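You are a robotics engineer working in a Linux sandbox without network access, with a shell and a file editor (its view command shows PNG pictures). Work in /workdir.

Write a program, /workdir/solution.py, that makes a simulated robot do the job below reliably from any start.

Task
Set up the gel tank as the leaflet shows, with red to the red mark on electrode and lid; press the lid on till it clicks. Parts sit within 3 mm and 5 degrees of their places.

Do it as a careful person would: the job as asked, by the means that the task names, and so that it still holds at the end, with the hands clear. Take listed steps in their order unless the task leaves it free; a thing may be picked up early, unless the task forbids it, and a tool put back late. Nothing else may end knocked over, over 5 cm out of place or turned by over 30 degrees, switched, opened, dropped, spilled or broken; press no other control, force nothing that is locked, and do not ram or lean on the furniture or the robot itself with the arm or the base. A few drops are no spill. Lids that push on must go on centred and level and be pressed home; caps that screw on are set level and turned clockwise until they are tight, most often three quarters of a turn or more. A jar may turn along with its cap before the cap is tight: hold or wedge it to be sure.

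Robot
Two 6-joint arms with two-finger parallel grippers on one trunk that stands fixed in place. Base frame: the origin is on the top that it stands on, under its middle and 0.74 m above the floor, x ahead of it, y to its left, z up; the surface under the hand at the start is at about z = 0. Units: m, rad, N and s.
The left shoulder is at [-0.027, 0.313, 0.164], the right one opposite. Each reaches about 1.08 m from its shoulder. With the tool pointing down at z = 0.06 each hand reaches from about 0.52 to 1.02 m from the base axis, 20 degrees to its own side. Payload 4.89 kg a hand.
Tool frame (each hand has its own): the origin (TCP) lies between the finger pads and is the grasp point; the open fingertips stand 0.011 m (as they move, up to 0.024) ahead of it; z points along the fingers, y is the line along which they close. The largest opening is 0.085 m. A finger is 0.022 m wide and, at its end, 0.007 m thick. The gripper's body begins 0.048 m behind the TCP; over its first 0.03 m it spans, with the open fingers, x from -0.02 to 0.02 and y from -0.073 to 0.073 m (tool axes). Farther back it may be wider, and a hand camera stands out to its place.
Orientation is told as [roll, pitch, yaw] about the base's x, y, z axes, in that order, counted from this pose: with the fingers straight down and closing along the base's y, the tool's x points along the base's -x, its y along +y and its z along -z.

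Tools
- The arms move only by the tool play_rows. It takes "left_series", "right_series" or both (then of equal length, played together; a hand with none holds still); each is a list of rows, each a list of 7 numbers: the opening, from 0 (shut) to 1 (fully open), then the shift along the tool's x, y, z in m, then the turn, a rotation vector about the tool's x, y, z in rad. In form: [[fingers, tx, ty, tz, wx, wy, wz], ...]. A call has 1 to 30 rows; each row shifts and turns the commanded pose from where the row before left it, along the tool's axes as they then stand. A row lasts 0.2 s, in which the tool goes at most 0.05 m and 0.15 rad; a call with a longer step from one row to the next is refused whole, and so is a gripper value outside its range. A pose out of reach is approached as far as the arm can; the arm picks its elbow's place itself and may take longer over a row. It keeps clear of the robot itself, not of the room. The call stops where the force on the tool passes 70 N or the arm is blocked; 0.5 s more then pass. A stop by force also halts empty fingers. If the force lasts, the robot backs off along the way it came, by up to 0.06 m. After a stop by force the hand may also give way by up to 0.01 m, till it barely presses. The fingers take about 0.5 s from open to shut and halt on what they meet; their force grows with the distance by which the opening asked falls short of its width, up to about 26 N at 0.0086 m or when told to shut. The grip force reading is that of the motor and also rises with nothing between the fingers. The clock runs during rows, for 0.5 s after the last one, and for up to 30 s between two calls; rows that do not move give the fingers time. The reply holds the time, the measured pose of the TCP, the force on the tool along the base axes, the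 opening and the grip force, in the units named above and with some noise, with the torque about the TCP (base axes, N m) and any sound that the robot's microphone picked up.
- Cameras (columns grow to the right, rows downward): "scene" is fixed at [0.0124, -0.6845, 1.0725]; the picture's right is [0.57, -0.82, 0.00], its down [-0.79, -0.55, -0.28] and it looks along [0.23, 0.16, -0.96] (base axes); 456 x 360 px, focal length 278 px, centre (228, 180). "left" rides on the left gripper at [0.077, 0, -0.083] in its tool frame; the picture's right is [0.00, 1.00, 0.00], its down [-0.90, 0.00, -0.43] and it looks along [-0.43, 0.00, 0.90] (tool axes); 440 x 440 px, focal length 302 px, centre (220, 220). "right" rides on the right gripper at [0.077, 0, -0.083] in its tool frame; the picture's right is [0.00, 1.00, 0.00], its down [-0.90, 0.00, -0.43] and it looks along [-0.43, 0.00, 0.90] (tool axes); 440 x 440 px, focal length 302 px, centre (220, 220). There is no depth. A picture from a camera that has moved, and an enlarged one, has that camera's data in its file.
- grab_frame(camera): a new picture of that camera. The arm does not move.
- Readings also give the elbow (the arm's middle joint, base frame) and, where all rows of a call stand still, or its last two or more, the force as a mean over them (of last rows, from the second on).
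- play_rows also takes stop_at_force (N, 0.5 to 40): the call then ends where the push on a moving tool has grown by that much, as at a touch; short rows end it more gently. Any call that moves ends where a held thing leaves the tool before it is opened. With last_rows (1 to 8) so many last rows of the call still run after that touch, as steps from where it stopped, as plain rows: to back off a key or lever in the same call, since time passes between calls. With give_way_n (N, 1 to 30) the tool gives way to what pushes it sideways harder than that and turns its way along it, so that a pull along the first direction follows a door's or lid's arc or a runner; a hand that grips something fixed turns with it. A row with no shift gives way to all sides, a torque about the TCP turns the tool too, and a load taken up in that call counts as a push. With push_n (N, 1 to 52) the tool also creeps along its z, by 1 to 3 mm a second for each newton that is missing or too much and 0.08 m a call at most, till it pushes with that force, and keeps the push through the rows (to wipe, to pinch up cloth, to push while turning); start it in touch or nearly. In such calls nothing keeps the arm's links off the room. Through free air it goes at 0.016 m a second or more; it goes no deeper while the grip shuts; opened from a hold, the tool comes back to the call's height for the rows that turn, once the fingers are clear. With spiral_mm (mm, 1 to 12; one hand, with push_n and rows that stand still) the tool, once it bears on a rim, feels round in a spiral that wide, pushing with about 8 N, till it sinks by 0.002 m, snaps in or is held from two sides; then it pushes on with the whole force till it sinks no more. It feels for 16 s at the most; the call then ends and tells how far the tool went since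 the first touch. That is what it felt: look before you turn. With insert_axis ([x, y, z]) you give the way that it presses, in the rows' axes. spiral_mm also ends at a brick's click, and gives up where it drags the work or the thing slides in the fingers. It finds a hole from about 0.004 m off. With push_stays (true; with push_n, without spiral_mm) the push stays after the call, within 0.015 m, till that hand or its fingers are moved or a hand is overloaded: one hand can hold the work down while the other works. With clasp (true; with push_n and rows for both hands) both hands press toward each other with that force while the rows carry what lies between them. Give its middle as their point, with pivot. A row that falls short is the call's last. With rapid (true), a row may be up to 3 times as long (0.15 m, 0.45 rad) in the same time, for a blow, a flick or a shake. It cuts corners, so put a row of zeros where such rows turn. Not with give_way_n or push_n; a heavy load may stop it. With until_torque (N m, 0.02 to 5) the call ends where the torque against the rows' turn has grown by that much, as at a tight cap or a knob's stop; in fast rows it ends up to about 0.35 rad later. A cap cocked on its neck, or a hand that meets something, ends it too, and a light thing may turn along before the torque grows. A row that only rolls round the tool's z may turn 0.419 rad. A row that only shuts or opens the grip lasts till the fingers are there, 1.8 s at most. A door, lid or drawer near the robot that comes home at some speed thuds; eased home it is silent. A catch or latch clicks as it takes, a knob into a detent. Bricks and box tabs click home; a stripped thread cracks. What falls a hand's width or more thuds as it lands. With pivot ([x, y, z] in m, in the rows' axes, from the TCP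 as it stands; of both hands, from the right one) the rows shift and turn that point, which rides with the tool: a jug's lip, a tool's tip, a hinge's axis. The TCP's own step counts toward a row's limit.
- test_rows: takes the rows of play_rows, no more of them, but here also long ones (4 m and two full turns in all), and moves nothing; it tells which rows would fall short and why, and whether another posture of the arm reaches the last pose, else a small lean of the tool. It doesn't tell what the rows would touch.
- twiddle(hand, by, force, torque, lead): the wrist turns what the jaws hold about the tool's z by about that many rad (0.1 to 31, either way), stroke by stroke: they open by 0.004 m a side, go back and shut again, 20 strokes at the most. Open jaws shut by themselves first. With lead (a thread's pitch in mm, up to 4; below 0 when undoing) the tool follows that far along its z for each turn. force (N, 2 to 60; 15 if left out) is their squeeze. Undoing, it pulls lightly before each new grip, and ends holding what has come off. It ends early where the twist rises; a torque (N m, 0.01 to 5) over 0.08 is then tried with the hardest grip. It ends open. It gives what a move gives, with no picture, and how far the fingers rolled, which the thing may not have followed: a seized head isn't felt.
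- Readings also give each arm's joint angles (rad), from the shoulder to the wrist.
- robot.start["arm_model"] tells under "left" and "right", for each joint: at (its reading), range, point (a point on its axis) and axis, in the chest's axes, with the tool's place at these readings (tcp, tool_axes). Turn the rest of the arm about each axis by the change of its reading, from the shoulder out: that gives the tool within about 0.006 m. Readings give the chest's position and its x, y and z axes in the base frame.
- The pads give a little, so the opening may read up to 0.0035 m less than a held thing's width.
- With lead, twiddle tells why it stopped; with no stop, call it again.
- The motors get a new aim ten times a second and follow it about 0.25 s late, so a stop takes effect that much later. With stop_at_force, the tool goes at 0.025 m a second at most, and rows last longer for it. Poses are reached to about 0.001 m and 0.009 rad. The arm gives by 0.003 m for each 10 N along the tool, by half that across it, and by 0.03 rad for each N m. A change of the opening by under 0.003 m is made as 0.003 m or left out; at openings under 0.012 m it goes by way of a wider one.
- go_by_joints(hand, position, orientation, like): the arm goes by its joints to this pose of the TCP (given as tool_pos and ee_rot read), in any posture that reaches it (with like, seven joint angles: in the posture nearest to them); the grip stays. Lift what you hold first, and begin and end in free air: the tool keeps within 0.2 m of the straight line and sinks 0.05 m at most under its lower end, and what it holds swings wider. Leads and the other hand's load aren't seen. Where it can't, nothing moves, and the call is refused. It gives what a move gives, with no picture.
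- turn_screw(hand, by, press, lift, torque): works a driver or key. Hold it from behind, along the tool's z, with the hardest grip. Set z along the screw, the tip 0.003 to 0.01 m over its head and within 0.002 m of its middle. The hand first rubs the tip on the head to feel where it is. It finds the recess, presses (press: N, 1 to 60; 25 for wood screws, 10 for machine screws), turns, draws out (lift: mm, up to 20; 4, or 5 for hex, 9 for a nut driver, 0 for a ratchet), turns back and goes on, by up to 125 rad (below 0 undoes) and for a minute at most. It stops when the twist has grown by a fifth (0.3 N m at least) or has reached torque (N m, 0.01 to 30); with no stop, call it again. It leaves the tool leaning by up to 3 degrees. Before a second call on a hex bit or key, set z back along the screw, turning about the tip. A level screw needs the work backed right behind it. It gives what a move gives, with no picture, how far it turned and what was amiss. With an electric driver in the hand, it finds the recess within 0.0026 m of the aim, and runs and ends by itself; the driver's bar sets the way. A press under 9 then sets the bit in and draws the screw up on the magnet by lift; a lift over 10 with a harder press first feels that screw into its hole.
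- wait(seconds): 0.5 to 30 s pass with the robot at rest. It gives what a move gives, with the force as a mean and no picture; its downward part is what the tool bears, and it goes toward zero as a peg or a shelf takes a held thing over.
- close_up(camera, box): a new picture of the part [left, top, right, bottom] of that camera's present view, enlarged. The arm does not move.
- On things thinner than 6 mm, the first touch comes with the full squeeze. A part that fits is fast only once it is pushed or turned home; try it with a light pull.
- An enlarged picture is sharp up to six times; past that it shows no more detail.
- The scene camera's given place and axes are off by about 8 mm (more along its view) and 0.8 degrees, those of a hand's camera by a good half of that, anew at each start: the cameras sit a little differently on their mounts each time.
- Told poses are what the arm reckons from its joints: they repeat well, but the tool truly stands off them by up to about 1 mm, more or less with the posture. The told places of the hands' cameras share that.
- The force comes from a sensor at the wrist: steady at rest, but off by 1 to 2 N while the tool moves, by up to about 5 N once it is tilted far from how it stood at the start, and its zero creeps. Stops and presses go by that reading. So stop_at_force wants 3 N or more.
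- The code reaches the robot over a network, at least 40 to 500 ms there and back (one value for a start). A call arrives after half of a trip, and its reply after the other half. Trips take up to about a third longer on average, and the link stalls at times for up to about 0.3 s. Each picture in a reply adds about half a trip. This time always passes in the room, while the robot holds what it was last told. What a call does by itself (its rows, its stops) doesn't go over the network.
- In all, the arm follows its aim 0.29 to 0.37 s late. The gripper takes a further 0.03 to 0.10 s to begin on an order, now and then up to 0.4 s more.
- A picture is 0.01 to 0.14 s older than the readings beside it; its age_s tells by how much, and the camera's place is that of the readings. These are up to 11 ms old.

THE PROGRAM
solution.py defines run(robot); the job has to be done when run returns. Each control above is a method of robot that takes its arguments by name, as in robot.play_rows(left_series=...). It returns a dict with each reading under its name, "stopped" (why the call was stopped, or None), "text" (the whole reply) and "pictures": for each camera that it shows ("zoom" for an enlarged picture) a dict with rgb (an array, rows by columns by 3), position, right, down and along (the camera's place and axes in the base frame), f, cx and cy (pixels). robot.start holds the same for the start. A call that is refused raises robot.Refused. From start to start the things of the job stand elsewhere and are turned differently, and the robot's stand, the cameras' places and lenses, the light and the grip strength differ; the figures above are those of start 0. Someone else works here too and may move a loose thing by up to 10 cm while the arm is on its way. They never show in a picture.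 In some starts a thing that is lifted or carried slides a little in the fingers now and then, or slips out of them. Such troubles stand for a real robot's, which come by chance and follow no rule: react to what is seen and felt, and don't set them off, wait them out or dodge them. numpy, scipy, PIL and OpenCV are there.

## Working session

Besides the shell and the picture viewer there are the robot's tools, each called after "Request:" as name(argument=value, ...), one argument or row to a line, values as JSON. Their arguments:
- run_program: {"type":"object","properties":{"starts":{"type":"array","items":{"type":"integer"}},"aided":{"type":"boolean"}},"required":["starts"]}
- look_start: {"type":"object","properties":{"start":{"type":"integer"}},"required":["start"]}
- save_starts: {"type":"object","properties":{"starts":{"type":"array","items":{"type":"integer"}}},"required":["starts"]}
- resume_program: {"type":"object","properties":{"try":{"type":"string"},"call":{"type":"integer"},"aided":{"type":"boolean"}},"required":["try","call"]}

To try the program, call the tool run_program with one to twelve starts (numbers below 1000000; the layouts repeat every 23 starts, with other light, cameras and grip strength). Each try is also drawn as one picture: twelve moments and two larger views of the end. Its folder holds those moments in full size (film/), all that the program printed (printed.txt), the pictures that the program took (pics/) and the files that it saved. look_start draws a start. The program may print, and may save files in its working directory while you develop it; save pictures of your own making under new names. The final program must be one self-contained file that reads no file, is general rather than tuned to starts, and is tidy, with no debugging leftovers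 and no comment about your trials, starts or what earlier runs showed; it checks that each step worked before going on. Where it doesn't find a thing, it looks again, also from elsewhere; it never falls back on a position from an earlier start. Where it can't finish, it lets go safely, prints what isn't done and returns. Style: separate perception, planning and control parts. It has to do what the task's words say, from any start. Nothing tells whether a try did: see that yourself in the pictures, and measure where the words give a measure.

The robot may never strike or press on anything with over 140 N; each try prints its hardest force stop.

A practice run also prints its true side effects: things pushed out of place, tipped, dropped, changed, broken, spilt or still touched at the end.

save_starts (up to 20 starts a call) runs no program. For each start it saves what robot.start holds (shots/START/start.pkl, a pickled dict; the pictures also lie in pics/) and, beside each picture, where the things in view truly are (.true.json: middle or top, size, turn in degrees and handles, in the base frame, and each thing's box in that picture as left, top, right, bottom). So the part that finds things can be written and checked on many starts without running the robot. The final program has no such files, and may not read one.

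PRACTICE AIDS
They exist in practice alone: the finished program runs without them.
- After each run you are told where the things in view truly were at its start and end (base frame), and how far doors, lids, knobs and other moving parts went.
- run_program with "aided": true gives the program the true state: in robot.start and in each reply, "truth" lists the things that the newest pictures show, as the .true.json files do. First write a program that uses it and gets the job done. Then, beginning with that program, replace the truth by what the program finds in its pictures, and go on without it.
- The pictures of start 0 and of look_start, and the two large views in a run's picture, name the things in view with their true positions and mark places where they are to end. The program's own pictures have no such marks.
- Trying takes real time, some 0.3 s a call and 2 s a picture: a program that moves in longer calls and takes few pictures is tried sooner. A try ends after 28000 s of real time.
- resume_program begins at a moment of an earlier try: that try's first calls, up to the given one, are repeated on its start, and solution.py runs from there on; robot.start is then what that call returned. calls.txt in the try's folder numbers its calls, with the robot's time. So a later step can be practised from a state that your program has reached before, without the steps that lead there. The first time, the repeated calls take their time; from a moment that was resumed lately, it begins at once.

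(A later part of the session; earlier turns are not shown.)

```bash
cd /workdir; cat src/30_perception*
```

```text
# ---------------------------------------------------------------------------
# Perception
# ---------------------------------------------------------------------------

HUES = {"red": (-2, 11), "orange": (21, 10), "yellow": (46, 13), "green": (143, 24),
        "blue": (214, 14), "purple": (273, 24)}          # middle and half width, in degrees
CONTRASTS = {"light": 0.10, "dark": 0.35, "warm": 0.025}  # a clear step; 0.5 for the hues
GIVE = 0.3 * MM         # by how much a true edge may be off its model


def camera_frame(shot):
    return frame(shot["position"], np.c_[shot["right"], shot["down"], shot["along"]])


def bench_white(rgb):
    """The colour of the bare bench: that of the picture's smooth and brighter parts."""
    image = cv2.GaussianBlur(rgb.astype(np.float32), (0, 0), 2)
    light = np.log(image.mean(axis=2) + 5)
    busy = cv2.GaussianBlur(np.abs(light - cv2.GaussianBlur(light, (0, 0), 4)), (0, 0), 6)
    return np.median(image[(busy <= np.percentile(busy, 50)) & (light >= np.percentile(light, 35))], axis=0)


def finger_hulls(gap):
    """Corners of convex pieces that cover the fingers, in the tool's frame."""
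    half, tip, hulls = gap / 2 / MM, finger_reach(gap) / MM, [corners(block(21, 40, (-80, -46)))]
    for s in SIDES:
        knuckle = corners(block(14, (s * (half + 2), s * (half + 21)), (tip - 56, tip - 38)))
        hulls += [corners(block(11, (s * half, s * (half + 7)), (tip - 38, tip - 1))),
                  np.vstack([knuckle, corners(block(12, (s * (half + 2), s * (half + 14)), (tip - 36, tip - 15)))]),
                  np.vstack([knuckle, corners(block(19, (s * 10, s * 68), (-80, -58)))])]
    return hulls


def sample(image, pixels):
    """The image at these pixels (rows by columns by 2); NaN outside it."""
    return cv2.remap(image, pixels.astype(np.float32), None, cv2.INTER_LINEAR, borderValue=(np.nan,) * 4)


def first_hit(boxes, eye, rays, inset=0.4 * MM):
    """After how many of its lengths each ray from the eye enters one of the boxes."""
    boxes, rays = np.array(boxes), rays[:, None] + 1e-9
    middle = (boxes[:, 0] - eye) / rays
    half = np.maximum(boxes[:, 1] - inset, 0) / np.abs(rays)
    enter, leave = (middle - half).max(axis=2), (middle + half).min(axis=2)
    return np.where((enter < leave) & (leave > 0), enter, np.inf).min(axis=1)


def hidden_by(boxes, eye, points):
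    return first_hit(boxes, eye, points - eye) < 1


class Eye:
    """What is learnt about a camera: its white, and how it truly sits on its mount."""

    def __init__(self):
        self.whites, self.mount = [], np.eye(4)
        self.slack = 0.010      # how far off the mount may still be

    @property
    def white(self):
        return np.median(self.whites, axis=0).astype(np.float32)


class Picture:
    """A hand camera's picture, with the pose of the hand, its load and the robot's body at that time."""

    def __init__(self, shot, eye, tool, gap, body, load=()):
        self.rgb, self.focal, self.eye = shot["rgb"], shot["f"], eye
        self.centre = np.array([shot["cx"], shot["cy"]]) - 0.5
        self.told = camera_frame(shot)
        self.tool, self.gap, self.body, self.load = tool, gap, body, load
        self.channels = {}

    @property
    def camera(self):
        return self.told @ self.eye.mount

    def project(self, points, mount=None):
        """Pixels and depths of points given in the base frame."""
        local = carry(inverse(self.camera if mount is None else self.told @ mount), points)
        depth = np.maximum(local[..., 2], 0.01)
        return self.centre + self.focal * local[..., :2] / depth[..., None], depth

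    @cached_property
    def rays(self):
        """The way that each pixel looks, in the camera's frame and 1 m long along its axis."""
        pixels = np.dstack(np.indices(self.rgb.shape[:2])[::-1])
        return np.dstack([(pixels - self.centre) / self.focal, np.ones(self.rgb.shape[:2])]).astype(np.float32)

    def cover(self, hulls):
        """Mask of the pixels that convex pieces take up."""
        mask = np.zeros(self.rgb.shape[:2], np.uint8)
        for hull in hulls:
            pixels, depth = self.project(hull)
            if depth.max() > 0.03:
                cv2.fillConvexPoly(mask, cv2.convexHull(pixels.clip(-2e4, 2e4).round().astype(np.int32)), 1)
        return mask

    @cached_property
    def blind(self):
        """Mask of the pixels that show the robot itself or its load."""
        mask = self.cover([carry(self.tool, hull) for hull in [*finger_hulls(self.gap), *self.load]])
        size = 2 * int(self.eye.slack * self.focal / 0.12) + 1
        mask = cv2.dilate(mask, cv2.getStructuringElement(cv2.MORPH_ELLIPSE, (size, size)))
        centres, radii = carry(inverse(self.camera), self.body[0]), self.body[1]
        distances = np.linalg.norm(centres, axis=1)
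        limits = np.sqrt(np.maximum(distances ** 2 - radii ** 2, 1e-6))
        return (mask > 0) | (unit(self.rays) @ centres.T.astype(np.float32) > limits).any(axis=2)

    def channel(self, name):
        """A map of brightness or of one colour; NaN where the robot is in the way."""
        if name not in self.channels:
            blur = 1.5 if name == "warm" else 0.7
            image = cv2.GaussianBlur(self.rgb.astype(np.float32), (0, 0), blur) / self.eye.white
            if name in HUES:
                hue, saturation, value = cv2.split(cv2.cvtColor(image, cv2.COLOR_RGB2HSV))
                middle, half = HUES[name]
                window = np.clip((half - np.abs((hue - middle + 180) % 360 - 180)) / 6 + 0.5, 0, 1)
                strength = saturation * value / (value + 0.06) * (1.8 if name == "blue" else 1.0)
                result = window * np.clip((strength - 0.18) / 0.22, 0, 1)
            elif name == "black":
                result = np.clip((0.5 - image.max(axis=2)) / 0.15, 0, 1)
            elif name == "warm":
                result = np.clip((image[..., 0] - image[..., 2]) / (image.sum(axis=2) + 0.3), -0.02, 0.08)
            elif name == "colour":
                result = image
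            else:
                result = np.log(image.mean(axis=2) + 0.08) * (-1 if name == "dark" else 1)
            result[self.blind] = np.nan
            self.channels[name] = result.astype(np.float32)
        return self.channels[name]

    @cached_property
    def grain(self):
        """Size of the chance steps in brightness from one pixel to the next."""
        return np.nanmedian(np.abs(np.diff(self.channel("colour"), axis=1)))

    def depths(self, things):
        """How far along the view the nearest of the things lies at each pixel, 9 m at most."""
        depths = np.full(self.rgb.shape[:2], 9.0, np.float32)
        for thing, pose in things.items():
            shape, camera = SHAPES[thing], inverse(pose) @ self.camera
            if shape.hides:
                mask = self.cover([carry(pose, shape.hull)]) > 0
                hits = first_hit(shape.solids, camera[:3, 3], self.rays[mask] @ camera[:3, :3].T)
                depths[mask] = np.minimum(depths[mask], hits)
        return depths

    def open_to(self, points, others):
        """Which points are in the picture and hidden neither by the robot nor by other things."""
        pixels, depth = self.project(points)
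        seen = np.isfinite(sample(self.channel("light"), pixels[None])[0]) & (depth > 0.03)
        for thing, pose in others.items():
            if seen.any() and SHAPES[thing].hides:
                local = inverse(pose)
                seen[seen] = ~hidden_by(SHAPES[thing].solids, carry(local, self.camera[:3, 3]),
                                        carry(local, points[seen]))
        return seen


@dataclass
class Outline:
    """A thing's edge points in one picture, and the steps in brightness found beside them."""
    points: np.ndarray      # in the thing's frame
    pixels: np.ndarray
    normals: np.ndarray
    moves: np.ndarray       # pixels along the normal for each m that the point moves
    blur: np.ndarray        # pixels by which a true edge may be off
    steps: np.ndarray       # pixels along the normal to the likeliest steps
    weights: np.ndarray


def steps_beside(picture, pixels, normals, channels, reach):
    """Offsets and weights of the five best steps along each normal at which its channel falls."""
    offsets = np.arange(-reach - 3, reach + 4)
    grid = pixels[:, None] + offsets[:, None] * normals[:, None]
    sideways = 1.5 * normals[:, None, ::-1] * (1, -1)

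    def profiles(channel, rows):
        return sum(sample(picture.channel(channel), grid[rows] + k * sideways[rows]) for k in (-1, 0, 1)) / 3

    colours = profiles("colour", slice(None))
    slopes = np.sqrt(((colours[:, 1:-3] - colours[:, 3:-1]) ** 2).mean(axis=2))
    before, here, after = slopes[:, :-2], slopes[:, 1:-1], slopes[:, 2:]
    strength = here / (0.025 * (colours[:, 3:-3].mean(axis=2) + 0.08) + 2.5 * picture.grain)
    weights = np.where((here > before) & (here >= after), strength ** 3 / (1 + strength ** 3), 0)
    for name in set(CHANNELS[index] for index in channels) - {"any"}:
        rows = channels == CHANNELS.index(name)
        profile = profiles(name, rows)
        fall = np.nan_to_num(profile[:, :-6] - profile[:, 6:]) / CONTRASTS.get(name, 0.5)
        weights[rows] *= np.clip(2 * fall, 0, 1)
    places = offsets[3:-3] + np.where(weights > 0, (after - before) / (4 * here - 2 * (before + after) + 1e-9), 0)
    best = np.argsort(-weights * (1 + 0.01 * np.nan_to_num(strength)), axis=1)[:, :5]
    return np.take_along_axis(places, best, axis=1), np.take_along_axis(weights, best, axis=1)


def trace(picture, shape, pose, others, reach, give=GIVE):
    """Looks for the edges of a thing within reach (m) of where the pose has them; None if unseen."""
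    eye = carry(inverse(pose), picture.camera[:3, 3])
    points, first, second = shape.edges[:, :3], shape.edges[:, 3:6], shape.edges[:, 6:9]
    view = unit(eye - points)
    facing = np.array([(first * view).sum(axis=1), (second * view).sum(axis=1)])
    across = np.cross(view, unit(np.cross(first, second)))
    rim = facing.min(axis=0) < 0.02
    channels = np.where(rim, shape.edges[:, 9], shape.edges[:, 10]).astype(int)
    keep = (facing.max(axis=0) > 0.08) & (channels > 0) & (np.linalg.norm(across, axis=1) > 0.35)
    keep[keep] = ~hidden_by(shape.solids, eye, points[keep])
    keep[keep] = picture.open_to(carry(pose, points[keep]), others) if keep.any() else []
    if keep.sum() < 6:
        return None
    across = unit(across * np.sign((across * (first + second)).sum(axis=1))[:, None])
    points = points + shape.edges[:, 11:] * np.where(rim[:, None], across - first - second, -0.3 * (first + second))
    across = across[keep] @ pose[:3, :3].T
    channels = channels[keep]
    spots = carry(pose, points[keep])
    pixels, depth = picture.project(spots)
    tangents = unit(picture.project(spots + MM * np.cross(first, second)[keep] @ pose[:3, :3].T)[0] - pixels)
    normals = tangents[:, ::-1] * (1, -1)
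    outward = ((picture.project(spots + MM * across)[0] - pixels) * normals).sum(axis=1) / MM
    normals *= np.sign(outward)[:, None]
    reach = int(np.clip(reach * picture.focal / np.median(depth), 2, 70))
    return Outline(points[keep], pixels, normals, across * np.abs(outward)[:, None],
                   np.hypot(0.6, give * outward), *steps_beside(picture, pixels, normals, channels, reach))


def agreement(misses, weights, width):
    """Weight and miss of the step that suits each edge point best."""
    votes = weights * np.exp(-0.5 * (misses / width[:, None]) ** 2)
    best = votes.argmax(axis=-1)[..., None]
    return np.take_along_axis(votes, best, -1)[..., 0], np.take_along_axis(misses, best, -1)[..., 0]


@dataclass
class Sighting:
    pose: np.ndarray
    support: float = 0.0    # share of the edge points in view that the pictures bear out
    count: int = 0          # number of those points
    outlines: list = ()


def fit(thing, guess, pictures, spread, others, axes=np.eye(3), give=GIVE):
    """Fits a thing's edges to pictures; spread is the guess's doubt along and about the axes."""
    shape, spread = SHAPES[thing], np.array(spread, float)
    hub = frame(carry(guess, shape.bounds[0]), axes)
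    radius = np.linalg.norm(shape.bounds[1])
    reach = 2.5 * np.hypot(spread[:3].max(), 0.7 * radius * spread[3:].max())
    random = np.random.default_rng(0)
    twist, pose = np.zeros(6), guess
    for stage in range(3):
        within = (reach, 0.002 + 3 * give, 0.0006 + 3 * give)[stage]
        outlines = [trace(picture, shape, pose, others, within, give) for picture in pictures]
        found = [outline for outline in outlines if outline]
        if not found:
            return Sighting(guess)
        points, moves, blur, steps, weights = (np.concatenate([getattr(o, key) for o in found])
                                               for key in ("points", "moves", "blur", "steps", "weights"))
        arms, moves = carry(inverse(hub) @ pose, points), moves @ axes
        slope = np.c_[moves, np.cross(arms, moves)] * spread
        doubt = np.linalg.norm(slope, axis=1)
        start = twist / spread
        trial = start + np.r_[np.zeros((1, 6)), 1.2 * random.normal(size=(0 if stage else 48, 6))]
        share = min(0.25, 40 / len(points))     # points on one edge tell much the same
        for loose in (0.5, 0.35, 0.25, 0.15, 0.1, 0.05, 0.02, 0, 0) if stage == 0 else (0, 0, 0, 0):
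            width = np.hypot(1.5 * blur, loose * doubt)
            votes, misses = agreement(steps - ((trial - start) @ slope.T)[..., None], weights, width)
            pull = share * votes / width ** 2 * 2.25
            trial += np.linalg.solve((pull[:, None] * slope.T) @ slope + np.eye(6),
                                     ((pull * misses) @ slope - trial)[..., None])[..., 0]
        best = np.argmax(share * 2.25 * votes.sum(axis=1) - 0.5 * (trial ** 2).sum(axis=1))
        twist = trial[best] * spread
        pose = hub @ twist_frame(twist) @ inverse(hub) @ guess
    return Sighting(pose, float(votes[best].mean()), len(points), outlines)


def fit_near_or_far(thing, guess, pictures, spreads, others, axes=np.eye(3)):
    """Fits with the smaller of two doubts, unless the larger one suits the pictures clearly better."""
    near, far = (fit(thing, guess, pictures, spread, others, axes) for spread in spreads)
    return far if far.support > near.support + 0.07 else near


def flat(shift, turn):
    """The doubt about a thing that stands level."""
    return shift, shift, 0.3 * MM, 0.001, 0.001, turn


def loose(shift, turn):
    return (shift,) * 3 + (turn,) * 3


def calibrate(eye, tank, pictures, others):
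    """Finds how the camera sits on its mount, and the tank's place, from several sides."""
    state = np.zeros(10)
    scale = np.array([0.006] * 3 + [0.012] * 3 + [0.02, 0.02, 0.0007, 0.1])

    def unpack(values):
        return twist_frame(values[:6]), tank @ flat_frame(values[6], values[7], values[9], values[8])

    def residuals(scaled, matches):
        mount, pose = unpack(scaled * scale)
        return np.concatenate([3 * scaled] + [
            weight * ((picture.project(carry(pose, points), mount)[0] - targets) * normals).sum(axis=1)
            for picture, points, targets, normals, weight in matches])

    for spread in ((0.009, 0.009, 0.006, 0.02, 0.02, 0.04), loose(0.003, 0.01), loose(0.001, 0.004)):
        eye.mount, pose = unpack(state)
        matches = []
        for picture in pictures:
            sighting = fit("tank", pose, [picture], spread, others)
            if sighting.support > 0.4:
                outline = sighting.outlines[0]
                votes, misses = agreement(outline.steps, outline.weights, 2 * outline.blur)
                matches.append((picture, outline.points, outline.pixels + misses[:, None] * outline.normals,
                                outline.normals, np.sqrt(votes) / outline.blur))
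        state = scale * least_squares(residuals, state / scale, args=(matches,), loss="soft_l1", f_scale=2).x
    eye.mount, pose = unpack(state)
    return fit("tank", pose, pictures, flat(0.5 * MM, 0.003), others)


class Bench:
    """The bench as seen from above, put together from pictures, in square cells."""

    def __init__(self, pictures, middle, radius, cell, others):
        self.pictures, self.cell, self.maps = pictures, cell, {}
        ticks = np.arange(-radius, radius + cell, cell)
        self.grid = np.dstack(np.meshgrid(middle[0] + ticks, middle[1] + ticks, indexing="ij"))
        hulls = [carry(pose, SHAPES[thing].hull) for thing, pose in others.items()]
        self.masks = [picture.cover(hulls) for picture in pictures]

    def map(self, channel, height):
        if (channel, height) not in self.maps:
            points = np.dstack([self.grid, np.full(self.grid.shape[:2], height)])
            total, weight = 0, 0
            for picture, mask in zip(self.pictures, self.masks):
                pixels, depth = picture.project(points)
                image = np.where(mask, np.nan, picture.channel(channel))
                size = self.cell * picture.focal / max(picture.camera[2, 3], 0.1)
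                values = sample(cv2.GaussianBlur(image, (0, 0), 0.3 * size), pixels)
                steep = unit(picture.camera[:3, 3] - points)[..., 2].clip(0) ** 10 / depth ** 2
                known = np.isfinite(values) & (depth > 0.03)
                total, weight = total + np.where(known, values * steep, 0), weight + known * steep
            self.maps[channel, height] = (total / np.where(weight > 0, weight, np.nan)).astype(np.float32)
        return self.maps[channel, height]

    def search(self, thing, count):
        """The likeliest places of a thing that stands upright, as (score, pose)."""
        shape, size = SHAPES[thing], len(self.grid)
        spots = np.array([(inside, outside) for _, inside, outside in shape.probes]) * MM
        extent = np.linalg.norm(spots[..., :2], axis=-1).max()
        pad = int(extent / self.cell) + 2
        padded = cache(lambda channel, height: np.pad(self.map(channel, height), pad, constant_values=np.nan)
                       / np.float32(CONTRASTS.get(channel, 0.5)))
        best, heading = np.full((size, size), -np.inf, np.float32), np.zeros((size, size))
        for yaw in np.arange(0, np.pi * (1 if shape.twins else 2), 1.5 * self.cell / extent):
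            cells = pad + np.round(spots @ rot(2, yaw).T / self.cell).astype(int)
            score = np.zeros((size, size), np.float32)
            for (channel, *_), spot, cell in zip(shape.probes, spots, cells):
                inside, outside = (padded(channel, round(z, 4))[i:i + size, j:j + size]
                                   for z, (i, j, _) in zip(spot[:, 2], cell))
                score += cv2.patchNaNs(np.clip(inside - outside, -1, 1), 0)
            heading[score > best] = yaw
            best = np.maximum(best, score)
        found = []
        for _ in range(count):
            i, j = np.unravel_index(best.argmax(), best.shape)
            found.append((best[i, j], flat_frame(*self.grid[i, j], heading[i, j])))
            best[np.linalg.norm(self.grid - self.grid[i, j], axis=2) < 0.25 * extent] = -np.inf
        return found
```

```bash
cd /workdir; cat src/35_scene*
```

```text
@cache
def paint_spots(shape, channel):
    """Spots on a thing's faces of one colour, each with its normal times its weighted area."""
    rows = []
    for (middle, half), colour, weight in shape.paints:
        for axis, side in itertools.product(range(3), SIDES if colour == channel else ()):
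            ticks = [np.linspace(-1, 1, 2 * int(np.ceil(h / 0.0035)) + 1)[1::2] for h in half]
            ticks[axis] = [side]
            spots = middle + half * np.array(list(itertools.product(*ticks)))
            area = 4 * weight * half.prod() / half[axis] / len(spots)
            rows.append(np.c_[spots, np.tile(side * area * np.eye(3)[axis], (len(spots), 1))])
    return np.vstack(rows)


class Colours:
    """Where pictures show a thing's colours, leaving out what other things account for."""

    def __init__(self, thing, pictures, others, channels=None):
        self.shape, self.views = SHAPES[thing], []
        for picture in pictures:
            depths = picture.depths(others)
            for channel in channels or dict.fromkeys(colour for _, colour, _ in self.shape.paints):
                hulls = [carry(pose, corners(box + [[0], [1.5 * MM]])) for other, pose in others.items()
                         for box, colour, _ in SHAPES[other].paints if colour == channel]
                hulls += [carry(pose, SHAPES[other].hull) for other, pose in others.items() if other == "leaflet"]
                image = np.where(picture.cover(hulls), np.nan, picture.channel(channel))
                self.views.append((picture, depths, channel, image))

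    def cover(self, poses):
        """For each pose, the painted area that shows its colour, and all of it that is in view."""
        found = due = 0.0
        for picture, depths, channel, image in self.views:
            spots = paint_spots(self.shape, channel)
            points = poses[:, None, :3, 3] + spots[:, :3] @ poses[:, :3, :3].transpose(0, 2, 1)
            areas = (spots[:, 3:] @ poses[:, :3, :3].transpose(0, 2, 1) * unit(picture.camera[:3, 3] - points)).sum(-1)
            pixels, depth = picture.project(points)
            values = sample(image, pixels)
            areas = np.where(np.isfinite(values) & (depth < sample(depths, pixels)), areas.clip(0), 0)
            found, due = found + (areas * np.nan_to_num(values)).sum(axis=1), due + areas.sum(axis=1)
        return found, due

    def score(self, poses):
        found, due = self.cover(poses)
        lowest = (poses[:, 2, 3:] + poses[:, 2, :3] @ self.shape.hull.T).min(axis=1)
        return found - 0.5 * due + 0.1 * np.minimum(lowest + MM, 0)

    def clumps(self, middle, radius, count):
        """The points near the middle at which most pictures show a patch of the colours."""
        ticks = np.arange(-radius, radius, 0.006)
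        grid = np.stack(np.meshgrid(middle[0] + ticks, middle[1] + ticks, np.arange(0.004, 0.1, 0.008)), axis=-1)
        grid, heat = grid.reshape(len(ticks), -1, 3), 0.0
        for picture, _, _, image in self.views:
            size, image = picture.focal / picture.project(middle)[1], np.nan_to_num(image)
            patches = cv2.GaussianBlur(image, (0, 0), 0.010 * size) - cv2.GaussianBlur(image, (0, 0), 0.035 * size)
            heat = heat + np.sqrt(np.nan_to_num(sample(patches, picture.project(grid)[0])).clip(0))
        grid, heat, found = grid.reshape(-1, 3), heat.ravel(), []
        while len(found) < count and heat.max() > 0.3:
            found.append(grid[heat.argmax()])
            heat[np.linalg.norm((grid - found[-1])[:, :2], axis=1) < 0.035] = 0
        return found

    def poses_at(self, point, count, random):
        """Poses about a point that cover the colours best, found by trial and betterment."""
        middle = frame(self.shape.bounds[0])

        def scattered(poses, shift, turns):
            moves = np.tile(np.eye(4), (len(poses), 1, 1))
            moves[:, :3, :3] = Rotation.from_rotvec(turns).as_matrix()
            moves[:, :3, 3] = random.normal(0, shift, (len(poses), 3))
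            return poses @ middle @ moves @ inverse(middle)

        poses = scattered(np.tile(frame(point) @ inverse(middle), (1200, 1, 1)), 0.005,
                          Rotation.random(1200, random).as_rotvec())
        poses = poses[np.argsort(-self.score(poses))[:16]]
        for size in np.geomspace(1, 0.08, 16):
            trials = np.repeat(poses, 24, axis=0)
            trials = scattered(trials, 0.005 * size, random.normal(0, 0.25 * size, (len(trials), 3)))
            trials = np.concatenate([poses[:, None], trials.reshape(len(poses), -1, 4, 4)], axis=1)
            scores = self.score(trials.reshape(-1, 4, 4)).reshape(len(poses), -1)
            poses = trials[np.arange(len(poses)), scores.argmax(axis=1)]
        return list(poses[np.argsort(-scores.max(axis=1))[:count]])


def floor_under(thing, pose, places):
    """Height of the face under a part's middle: the bench, or the top of another thing."""
    hull, level = carry(pose, SHAPES[thing].hull), places["tank"][2, 3]
    spot = np.r_[hull[:, :2].mean(axis=0), hull[:, 2].min() + 0.004]
    for other, place in places.items():
        if other not in (thing, "leaflet"):
            depth = first_hit(SHAPES[other].solids, carry(inverse(place), spot), -place[2:3, :3], 0.0)[0]
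            level = max(level, spot[2] - depth) if depth > 0 else level
    return level


def lying_flat(shape, pose, level):
    """The pose laid square on a level if it is nearly so, else None."""
    axis = np.abs(pose[2, :3]).argmax()
    up = pose[:3, axis] * np.sign(pose[2, axis])
    middle = frame(carry(pose, shape.bounds[0]))
    pose = middle @ twist_frame(np.r_[0, 0, 0, np.cross(up, (0, 0, 1))]) @ inverse(middle) @ pose
    height = carry(pose, shape.hull)[:, 2].min() - level
    return raised(pose, -height) if up[2] > np.cos(0.1) and abs(height) < 0.004 else None


class Scene:
    """What is known of the bench: where each thing is, and which parts sit in their seats."""

    def __init__(self):
        self.eye, self.places, self.seated = Eye(), {}, []

    def besides(self, thing):
        return {other: pose for other, pose in self.places.items() if other != thing}

    def note(self, thing, pose):
        """Keeps a thing's place; what sits in the tank goes along with it."""
        for part in self.seated if thing == "tank" else ():
            self.places[part] = pose @ inverse(self.places[thing]) @ self.places[part]
        self.places[thing] = pose

    def accept(self, thing, sighting, leeway=0.0):
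        sure = sighting.support > SHAPES[thing].sure - leeway and sighting.count >= 15
        if sure:
            self.note(thing, sighting.pose)
        return sure

    def confirm(self, thing, pictures, spread):
        """Measures a thing anew about its known place; False if it does not show there."""
        return self.accept(thing, fit(thing, self.places[thing], pictures, spread, self.besides(thing)))

    def red_end_first(self, thing, pose, pictures):
        """The tank's or the lid's pose with x toward its red mark; None if that does not show."""
        poses = np.array([pose, pose @ HALF_TURN])
        others = {other: place for other, place in self.besides(thing).items() if other not in self.seated}
        found, due = Colours(thing, pictures, others, ["red"]).cover(poses)
        shares = found / (due + 3e-5)
        return poses[shares.argmax()] if shares.max() > 0.15 + 2 * shares.min() else None

    def calibrate(self, pictures):
        """Learns how the camera sits, and which way round the tank stands."""
        sighting = calibrate(self.eye, self.places["tank"], pictures, {})
        pose = self.red_end_first("tank", sighting.pose, pictures)
        if pose is None or sighting.support < 0.65:
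            return False
        self.places["tank"], self.eye.slack = pose, MM
        return True

    def upright_guesses(self, thing, pictures, middle, radius):
        """Likely places of a thing that stands upright, and the size of the cells that they lie in."""
        cell = np.clip(np.linalg.norm(SHAPES[thing].bounds[1, :2]) / 34, 0.003, 0.008)
        others = {other: pose for other, pose in self.besides(thing).items()
                  if thing != "tank" or other not in self.seated}
        return Bench(pictures, middle, radius, cell, others).search(thing, 4), cell

    def find(self, thing, pictures, middle, radius, leeway=0.0):
        """Looks for a thing that stands upright on the bench; with leeway, a fair likeness will do."""
        guesses, cell = self.upright_guesses(thing, pictures, middle, radius)
        found = [(score, fit(thing, pose, pictures, flat(1.3 * cell, 0.04), self.besides(thing),
                             give=GIVE + 0.17 * self.eye.slack))
                 for score, pose in guesses if score >= SHAPES[thing].enough * (1 - leeway)]
        if not found:
            return False
        _, best = max(found, key=lambda pair: pair[0] * pair[1].support * np.sqrt(min(pair[1].count, 150)))
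        if thing in ("tank", "lid") and self.eye.slack <= MM:
            best.pose = self.red_end_first(thing, best.pose, pictures)
        return best.pose is not None and self.accept(thing, best, leeway)

    def fill_rack(self, rack, pictures):
        """Tells which part stands in which of a rack's slots; False if they don't show there."""
        slots, height, parts = RACKS[rack]
        poses = [self.places[rack] @ frame((x * MM, 0.0, height * MM)) for x in slots]
        sightings = [[fit(part, pose, pictures, flat(0.002, 0.02), self.places) for pose in poses] for part in parts]
        supports = np.array([[sighting.support for sighting in row] for row in sightings])
        pairs = list(zip(*linear_sum_assignment(supports, maximize=True)))
        if sorted(supports[pair] for pair in pairs)[1] < 0.5:
            return False
        shift = frame(np.median([(sightings[i][j].pose - poses[j])[:3, 3] for i, j in pairs], axis=0))
        self.places[rack] = shift @ self.places[rack]
        self.places.update({parts[i]: shift @ poses[j] for i, j in pairs})
        return True

    def hunt(self, thing, pictures, middle, radius):
        """Looks for a part that may lie in any attitude, anywhere about the middle."""
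        shape, others, random = SHAPES[thing], self.besides(thing), np.random.default_rng(0)
        guesses = [self.places[thing], seat_of(thing, self.places["tank"])]
        if shape.probes:
            guesses += [pose for _, pose in self.upright_guesses(thing, pictures, middle, radius)[0]]
        else:
            colours = Colours(thing, pictures, others)
            guesses += [pose for point in colours.clumps(middle, radius, 4)
                        for pose in colours.poses_at(point, 4, random)]
        sightings = [fit(thing, pose, pictures, loose(0.004, 0.08), others) for pose in guesses]
        return self.accept(thing, max(sightings, key=lambda s: (s.support - 0.4) * s.count))

    def settle(self, thing, pictures):
        """Measures a part that may lie askew, from several sides."""
        others = self.besides(thing)
        askew = fit(thing, self.places[thing], pictures, loose(0.002, 0.04), others)
        pose = lying_flat(SHAPES[thing], askew.pose, floor_under(thing, askew.pose, self.places))
        square = askew if pose is None else fit(thing, pose, pictures, flat(MM, 0.02), others)
        return self.accept(thing, square if square.support > askew.support - 0.07 else askew)

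    def in_hand(self, thing, pinch, guess, pictures):
        """Measures a held part, which may have slid or swung between the pads."""
        closing = guess[:3, pinch.axis]
        level = unit(np.cross(closing, (0, 0, 1)))
        spreads = (0.001, 0.0008, 0.005, 0.006, 0.02, 0.006), (0.006, 0.0008, 0.009, 0.01, 0.12, 0.01)
        return fit_near_or_far(thing, guess, pictures, spreads, self.besides(thing),
                               np.c_[level, closing, np.cross(level, closing)])

    def tank_below(self, thing, pose, picture):
        """Measures the tank past a part that is held over it; the lid is clear enough to see through."""
        others = self.besides("tank") | ({} if thing == "lid" else {thing: pose})
        return fit_near_or_far("tank", self.places["tank"], [picture], (flat(0.0008, 0.004), flat(0.003, 0.015)), others)

    def due(self):
        """The loose parts of the first step that is not done."""
        left = [[thing for thing in step if thing not in self.seated] for step in STEPS]
        return next(filter(None, left), [])

    def sits(self, thing):
        """Whether the part's known place is its seat."""
        shape = SHAPES[thing]
        middle, seat = frame(shape.bounds[0]), seat_of(thing, self.places["tank"])
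        misses = [apart(self.places[thing] @ middle, pose @ middle) for pose in shape.alike(seat)]
        return any(distance < 0.003 and angle < 0.06 for distance, angle in misses)

    def bare(self, pictures, middle):
        """A test for points at which the pictures show nothing but the bench."""
        bench = Bench(pictures, middle, 0.6, 0.005, {})
        empty = (np.abs(bench.map("light", 0.0)) < 0.3) & (bench.map("warm", 0.0) < 0.025)

        def test(points):
            return sample(empty.astype(np.float32), ((points[:, :2] - bench.grid[0, 0]) / bench.cell)[None, :, ::-1]) > 0.9
        return test
```

```bash
cd /workdir; cat src/40_arm* src/50_hand*
```

```text
# ---------------------------------------------------------------------------
# Planning: the arms and what they must keep clear of
# ---------------------------------------------------------------------------

DOWN = np.diag([-1.0, 1.0, -1.0])       # tool axes with the fingers straight down
UPPER_ARM, FOREARM, WRIST, OFFSET, TOOL = 0.425, 0.392, 0.100, 0.134, 0.242


def beads(start, end, radius, count):
    """A capsule as a row of spheres (x, y, z, radius)."""
    return np.c_[np.linspace(start, end, count), np.full(count, radius)]


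PALM = np.vstack([beads((0, 0, -0.26), (0, 0, -0.085), 0.041, 7),
                  beads((0.045, 0, -0.110), (0.080, 0, -0.100), 0.028, 2)])


def hand_beads(gap):
    """Spheres round the gripper and its camera, in the tool's frame."""
    links = [beads((0, s * (gap / 2 + 0.012), -0.025), (0, s * (gap / 4 + 0.031), -0.075), 0.020, 3)
             for s in SIDES]
    tips = [beads((x, s * (gap / 2 + 0.005), -0.005), (x, s * (gap / 2 + 0.004), finger_reach(gap) - 0.005),
                  0.005, 2) for s in SIDES for x in (-0.006, 0.006)]
    return np.vstack([PALM] + links + tips)


def finger_beads(gap, inset=0.0):
    """A finer model of the fingers for tight places; inset takes a layer off their pads."""
    half, tip = gap / 2 / MM, finger_reach(gap) / MM
    pad = itertools.product(np.linspace(-11, 11, 5), (half + inset / MM, half + 7), (tip, tip - 9, tip - 18))
    outline = [(half + 14, tip - 16), (half + 21, tip - 38), *np.linspace((half + 27, tip - 50), (half / 4 + 60, -68), 4)]
    link = [(x, y, z) for x in np.linspace(-13, 13, 5) for y, z in outline]
    points = np.array([*pad, *link]) * MM
    return np.vstack([np.c_[points * (1, s, 1), np.zeros(len(points))] for s in SIDES])


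def placed(spheres, frames):
    """Spheres that ride with each of the frames, as (centres, radii)."""
    frames = np.reshape(frames, (-1, 4, 4))
    return frames[:, None, :3, 3] + spheres[:, :3] @ frames[:, :3, :3].transpose(0, 2, 1), spheres[:, 3]


class Arm:
    """Kinematics of one arm; a posture is its six joint angles."""

    def __init__(self, hand, start):
        model = start["arm_model"][hand]
        self.hand = hand
        self.side = 1.0 if hand == "right" else -1.0
        self.shoulder = np.array(start["chest position"]) + model["point"][0]
        self.low, self.high = np.delete(np.array(model["range"]), 2, axis=0).T

    def _links(self, q):
        """Heading of the arm's plane; elbow, wrist and tool in that plane's axes."""
        heading = rot(2, self.side * q[:, 0])
        pitch = rot(1, q[:, 1] + q[:, 2] - q[:, 3])
        elbow = UPPER_ARM * rot(1, q[:, 1])[:, :, 2]
        wrist = elbow + FOREARM * rot(1, q[:, 1] + q[:, 2])[:, :, 2]
        axes = (pitch @ rot(0, -self.side * (q[:, 4] - np.pi / 2))
                @ rot(2, -self.side * q[:, 5]) @ DOWN)
        tcp = wrist + (0, self.side * OFFSET, 0) + WRIST * pitch[:, :, 0] + TOOL * axes[:, :, 2]
        return heading, elbow, wrist, pitch[:, :, 0], tcp, axes

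    def tools(self, q):
        """Tool frames of a list of postures."""
        heading, _, _, _, tcp, axes = self._links(np.atleast_2d(q))
        m = np.tile(np.eye(4), (len(tcp), 1, 1))
        m[:, :3, :3] = heading @ axes
        m[:, :3, 3] = self.shoulder + np.einsum("nij,nj->ni", heading, tcp)
        return m

    def postures(self, tools):
        """Postures for a list of tool frames; NaN where out of reach."""
        tools = np.array(tools).reshape(-1, 4, 4)
        w = tools[:, :3, 3] - TOOL * tools[:, :3, 2] - self.shoulder
        radius = np.hypot(w[:, 0], w[:, 1])
        with np.errstate(invalid="ignore", divide="ignore"):
            heading = wrap(np.arctan2(w[:, 1], w[:, 0]) - np.arcsin(self.side * OFFSET / radius))
            m = rot(2, -heading) @ tools[:, :3, :3] @ DOWN
            pitch = np.arctan2(m[:, 0, 2], m[:, 2, 2])
            roll = -np.arcsin(np.clip(m[:, 1, 2], -1, 1))
            spin = np.arctan2(m[:, 1, 0], m[:, 1, 1])
            r = np.sqrt(radius ** 2 - OFFSET ** 2) - WRIST * np.cos(pitch)
            z = w[:, 2] + WRIST * np.sin(pitch)
            elbow = np.arccos((r * r + z * z - UPPER_ARM ** 2 - FOREARM ** 2)
                              / (2 * UPPER_ARM * FOREARM))
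            lift = np.arctan2(r, z) - np.arctan2(FOREARM * np.sin(elbow),
                                                 UPPER_ARM + FOREARM * np.cos(elbow))
        return np.c_[self.side * heading, lift, elbow, lift + elbow - pitch,
                     np.pi / 2 - self.side * roll, -self.side * spin]

    @staticmethod
    def drawn_up(q):
        """The posture with the arm drawn up over its shoulder, without swinging it round."""
        lift, elbow = (-0.45, 1.6) if q[1] + q[2] > 0 else (-0.7, 0.35)
        return np.r_[q[0], lift, elbow, q[3] + lift + elbow - q[1] - q[2], q[4:]]

    def slack(self, q):
        """Angle left to the nearest joint limit or straight wrist; -1 out of reach."""
        room = np.minimum(q - self.low, self.high - q).min(axis=1)
        room = np.minimum(room, np.pi / 2 - 0.3 - np.abs(q[:, 4] - np.pi / 2))
        return np.nan_to_num(room, nan=-1.0)

    def body(self, q, gap):
        """Spheres round the arm in each posture, by link."""
        hand = hand_beads(gap)
        heading, elbow, wrist, out, tcp, axes = self._links(np.atleast_2d(q))
        zero, side = np.zeros_like(elbow), np.array([0.0, self.side, 0.0])

        def capsule(start, end, radius, count):
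            t = np.linspace(0, 1, count)[:, None]
            return start[:, None] * (1 - t) + end[:, None] * t, np.full(count, radius)

        links = {
            "foot": [capsule(zero - (0, 0, 0.11), zero + (0, 0, 0.025), 0.064, 5),
                     capsule(zero - (0, 0, 0.16), zero - (0, 0, 0.14), 0.078, 2),
                     capsule(zero + 0.05 * side, zero + 0.165 * side, 0.064, 4),
                     capsule(zero + 0.13 * side, zero + 0.14 * side, 0.083, 2)],
            "upper": [capsule(0.1 * elbow + 0.138 * side, 0.92 * elbow + 0.138 * side, 0.059, 11),
                      capsule(elbow + 0.02 * side, elbow + 0.147 * side, 0.059, 4)],
            "fore": [capsule(0.9 * elbow + 0.1 * wrist + 0.007 * side,
                             0.07 * elbow + 0.93 * wrist + 0.007 * side, 0.042, 11)],
            "wrist": [capsule(wrist - 0.013 * side, wrist + 0.127 * side, 0.042, 5),
                      capsule(wrist + OFFSET * side - 0.02 * out,
                              wrist + OFFSET * side + 0.07 * out, 0.042, 3)],
            "hand": [(tcp[:, None] + hand[:, :3] @ axes.transpose(0, 2, 1), hand[:, 3])],
        }
        return {name: (self.shoulder + np.concatenate([c for c, _ in rows], axis=1)
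                       @ heading.transpose(0, 2, 1), np.concatenate([r for _, r in rows]))
                for name, rows in links.items()}


def join(*groups):
    return np.concatenate([c for c, _ in groups], axis=1), np.concatenate([r for _, r in groups])


def gap_between(a, b):
    """Least distance between two groups of spheres, for each posture."""
    square = ((a[0] ** 2).sum(-1)[:, :, None] + (b[0] ** 2).sum(-1)[:, None, :]
              - 2 * a[0] @ b[0].transpose(0, 2, 1))
    return (np.sqrt(np.maximum(square, 0)) - a[1][:, None] - b[1]).min(axis=(1, 2))


def gap_to_bench(group):
    return (group[0][..., 2] - group[1]).min(axis=1)


def gap_to_boxes(group, pose, boxes):
    """Least distance to boxes given in a frame, for each posture."""
    centres, least = carry(inverse(pose), group[0]).astype(np.float32), np.inf
    for middle, half in np.float32(boxes):
        outside = np.maximum(np.abs(centres - middle) - half, 0)
        least = np.minimum(least, np.einsum("nmi,nmi->nm", outside, outside))
    return (np.sqrt(least) - group[1]).min(axis=1)


def gap_to_leaflet(group, pose):
    """Distance to the leaflet's stand, a prism with a sloping front."""
    p = carry(inverse(pose), group[0])
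    front, back, top = np.array(LEAFLET_SIDE) * MM
    nearest, inside = np.inf, True
    for a, b in ((front, top), (top, back)):
        d, along = p[..., 1:] - a, b - a
        t = np.clip(d @ along / (along @ along), 0, 1)
        nearest = np.minimum(nearest, np.linalg.norm(d - t[..., None] * along, axis=-1))
        inside = inside & (d @ (-along[1], along[0]) < 0)
    across = np.abs(p[..., 0]) - LEAFLET_WIDTH * MM / 2
    section = np.where(inside, -nearest, nearest)
    distance = (np.hypot(np.maximum(section, 0), np.maximum(across, 0))
                + np.minimum(np.maximum(section, across), 0))
    return (distance - group[1]).min(axis=1)


# ---------------------------------------------------------------------------
# Control
# ---------------------------------------------------------------------------

class Hand:
    """Drives one arm, and keeps track of the pose that it was last told."""

    def __init__(self, robot, name):
        self.robot, self.name, self.readings = robot, name, robot.start
        self.arm = Arm(name, robot.start)
        self.aim, self.opening, self.sounds = self.pose, self.gap, ""
        shot = robot.start["pictures"][name]
        self.camera = inverse(self.pose) @ camera_frame(shot)
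        self.lens = shot["f"], np.array([shot["cx"], shot["cy"]])
        self.field = shot["cx"] / shot["f"]

    def read(self, key):
        return np.array(self.readings[f"{self.name}_{key}"])

    @property
    def pose(self):
        return frame(self.read("tool_pos"), Rotation.from_euler("xyz", self.read("ee_rot")).as_matrix() @ DOWN)

    @property
    def posture(self):
        return np.delete(self.read("joint angles"), 2)

    @property
    def gap(self):
        return float(self.read("finger_gap"))

    @property
    def force(self):
        return self.read("ft_force")

    def take_in(self, reply):
        """Keeps a reply's readings; returns why its call ended early, or None."""
        self.readings = reply
        self.sounds += str(reply.get("heard") or "")
        return reply["stopped"] or ("out of reach" if "out of reach" in reply["text"] else None)

    def play(self, tools, **options):
        """Goes through the tool frames, one a row; returns why it stopped short, or None."""
        for first in range(0, len(tools), 30):
            batch = [self.aim] + list(tools[first:first + 30])
            steps = [inverse(a) @ b for a, b in zip(batch[:-1], batch[1:])]
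            rows = [[min(self.opening / FULL_OPENING, 1.0), *step[:3, 3].tolist(),
                     *turn_vector(step[:3, :3]).tolist()] for step in steps]
            stopped = self.take_in(self.robot.play_rows(**{self.name + "_series": rows}, **options))
            self.follow_up(batch, stopped)
            if stopped:
                return stopped
        return None

    def follow_up(self, batch, stopped):
        """Works out where the aim now lies, from the rows and the measured pose."""
        pose, aim = self.pose, batch[-1]
        if stopped:
            line = [m for a, b in zip(batch[:-1], batch[1:]) for m in [a] + between(a, b, 0.0003, 0.004)]
            aim = min(line, key=lambda m: np.dot(apart(m, pose), (1.0, 0.1)))
        distance, angle = apart(aim, pose)
        pressing = np.linalg.norm(self.force) > 6.0
        self.aim = pose if not pressing and (distance > 0.003 or angle > 0.025) else aim

    def line(self, goal, step=0.02, **options):
        return self.play(between(self.aim, goal, step, 0.1), **options)

    def follow(self, tools):
        frames = [self.aim]
        for tool in tools:
            frames += between(frames[-1], tool, 0.048, 0.145)
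        return self.play(frames[1:] + frames[-1:])

    def true_up(self):
        """Takes out what the hand, in free air, stands off its aim."""
        goal, self.aim = self.aim, self.pose
        distance, angle = apart(goal, self.aim)
        return self.line(goal) if distance > 0.0003 or angle > 0.004 else None

    def set_opening(self, opening):
        self.opening = opening
        return self.play([self.aim] * 2)

    def wait(self, seconds=0.5):
        return self.take_in(self.robot.wait(seconds=seconds))

    def shoot(self, points=None):
        """A picture from the hand's camera; with points, an enlarged one of where they lie."""
        focal, centre = self.lens
        if points is not None:
            local = carry(inverse(self.pose @ self.camera), points)
            pixels = (centre + focal * local[:, :2] / np.maximum(local[:, 2:], 0.02)).clip(0, 2 * centre)
            half = max(np.ptp(pixels, axis=0).max() / 2 + 25, 75)
            if half < 0.85 * centre.min():
                middle = ((pixels.min(axis=0) + pixels.max(axis=0)) / 2).clip(half, 2 * centre - half)
                box = np.r_[middle - half, middle + half].round().astype(int).tolist()
                return self.robot.close_up(camera=self.name, box=box)["pictures"]["zoom"]
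        return self.robot.grab_frame(camera=self.name)["pictures"][self.name]
```

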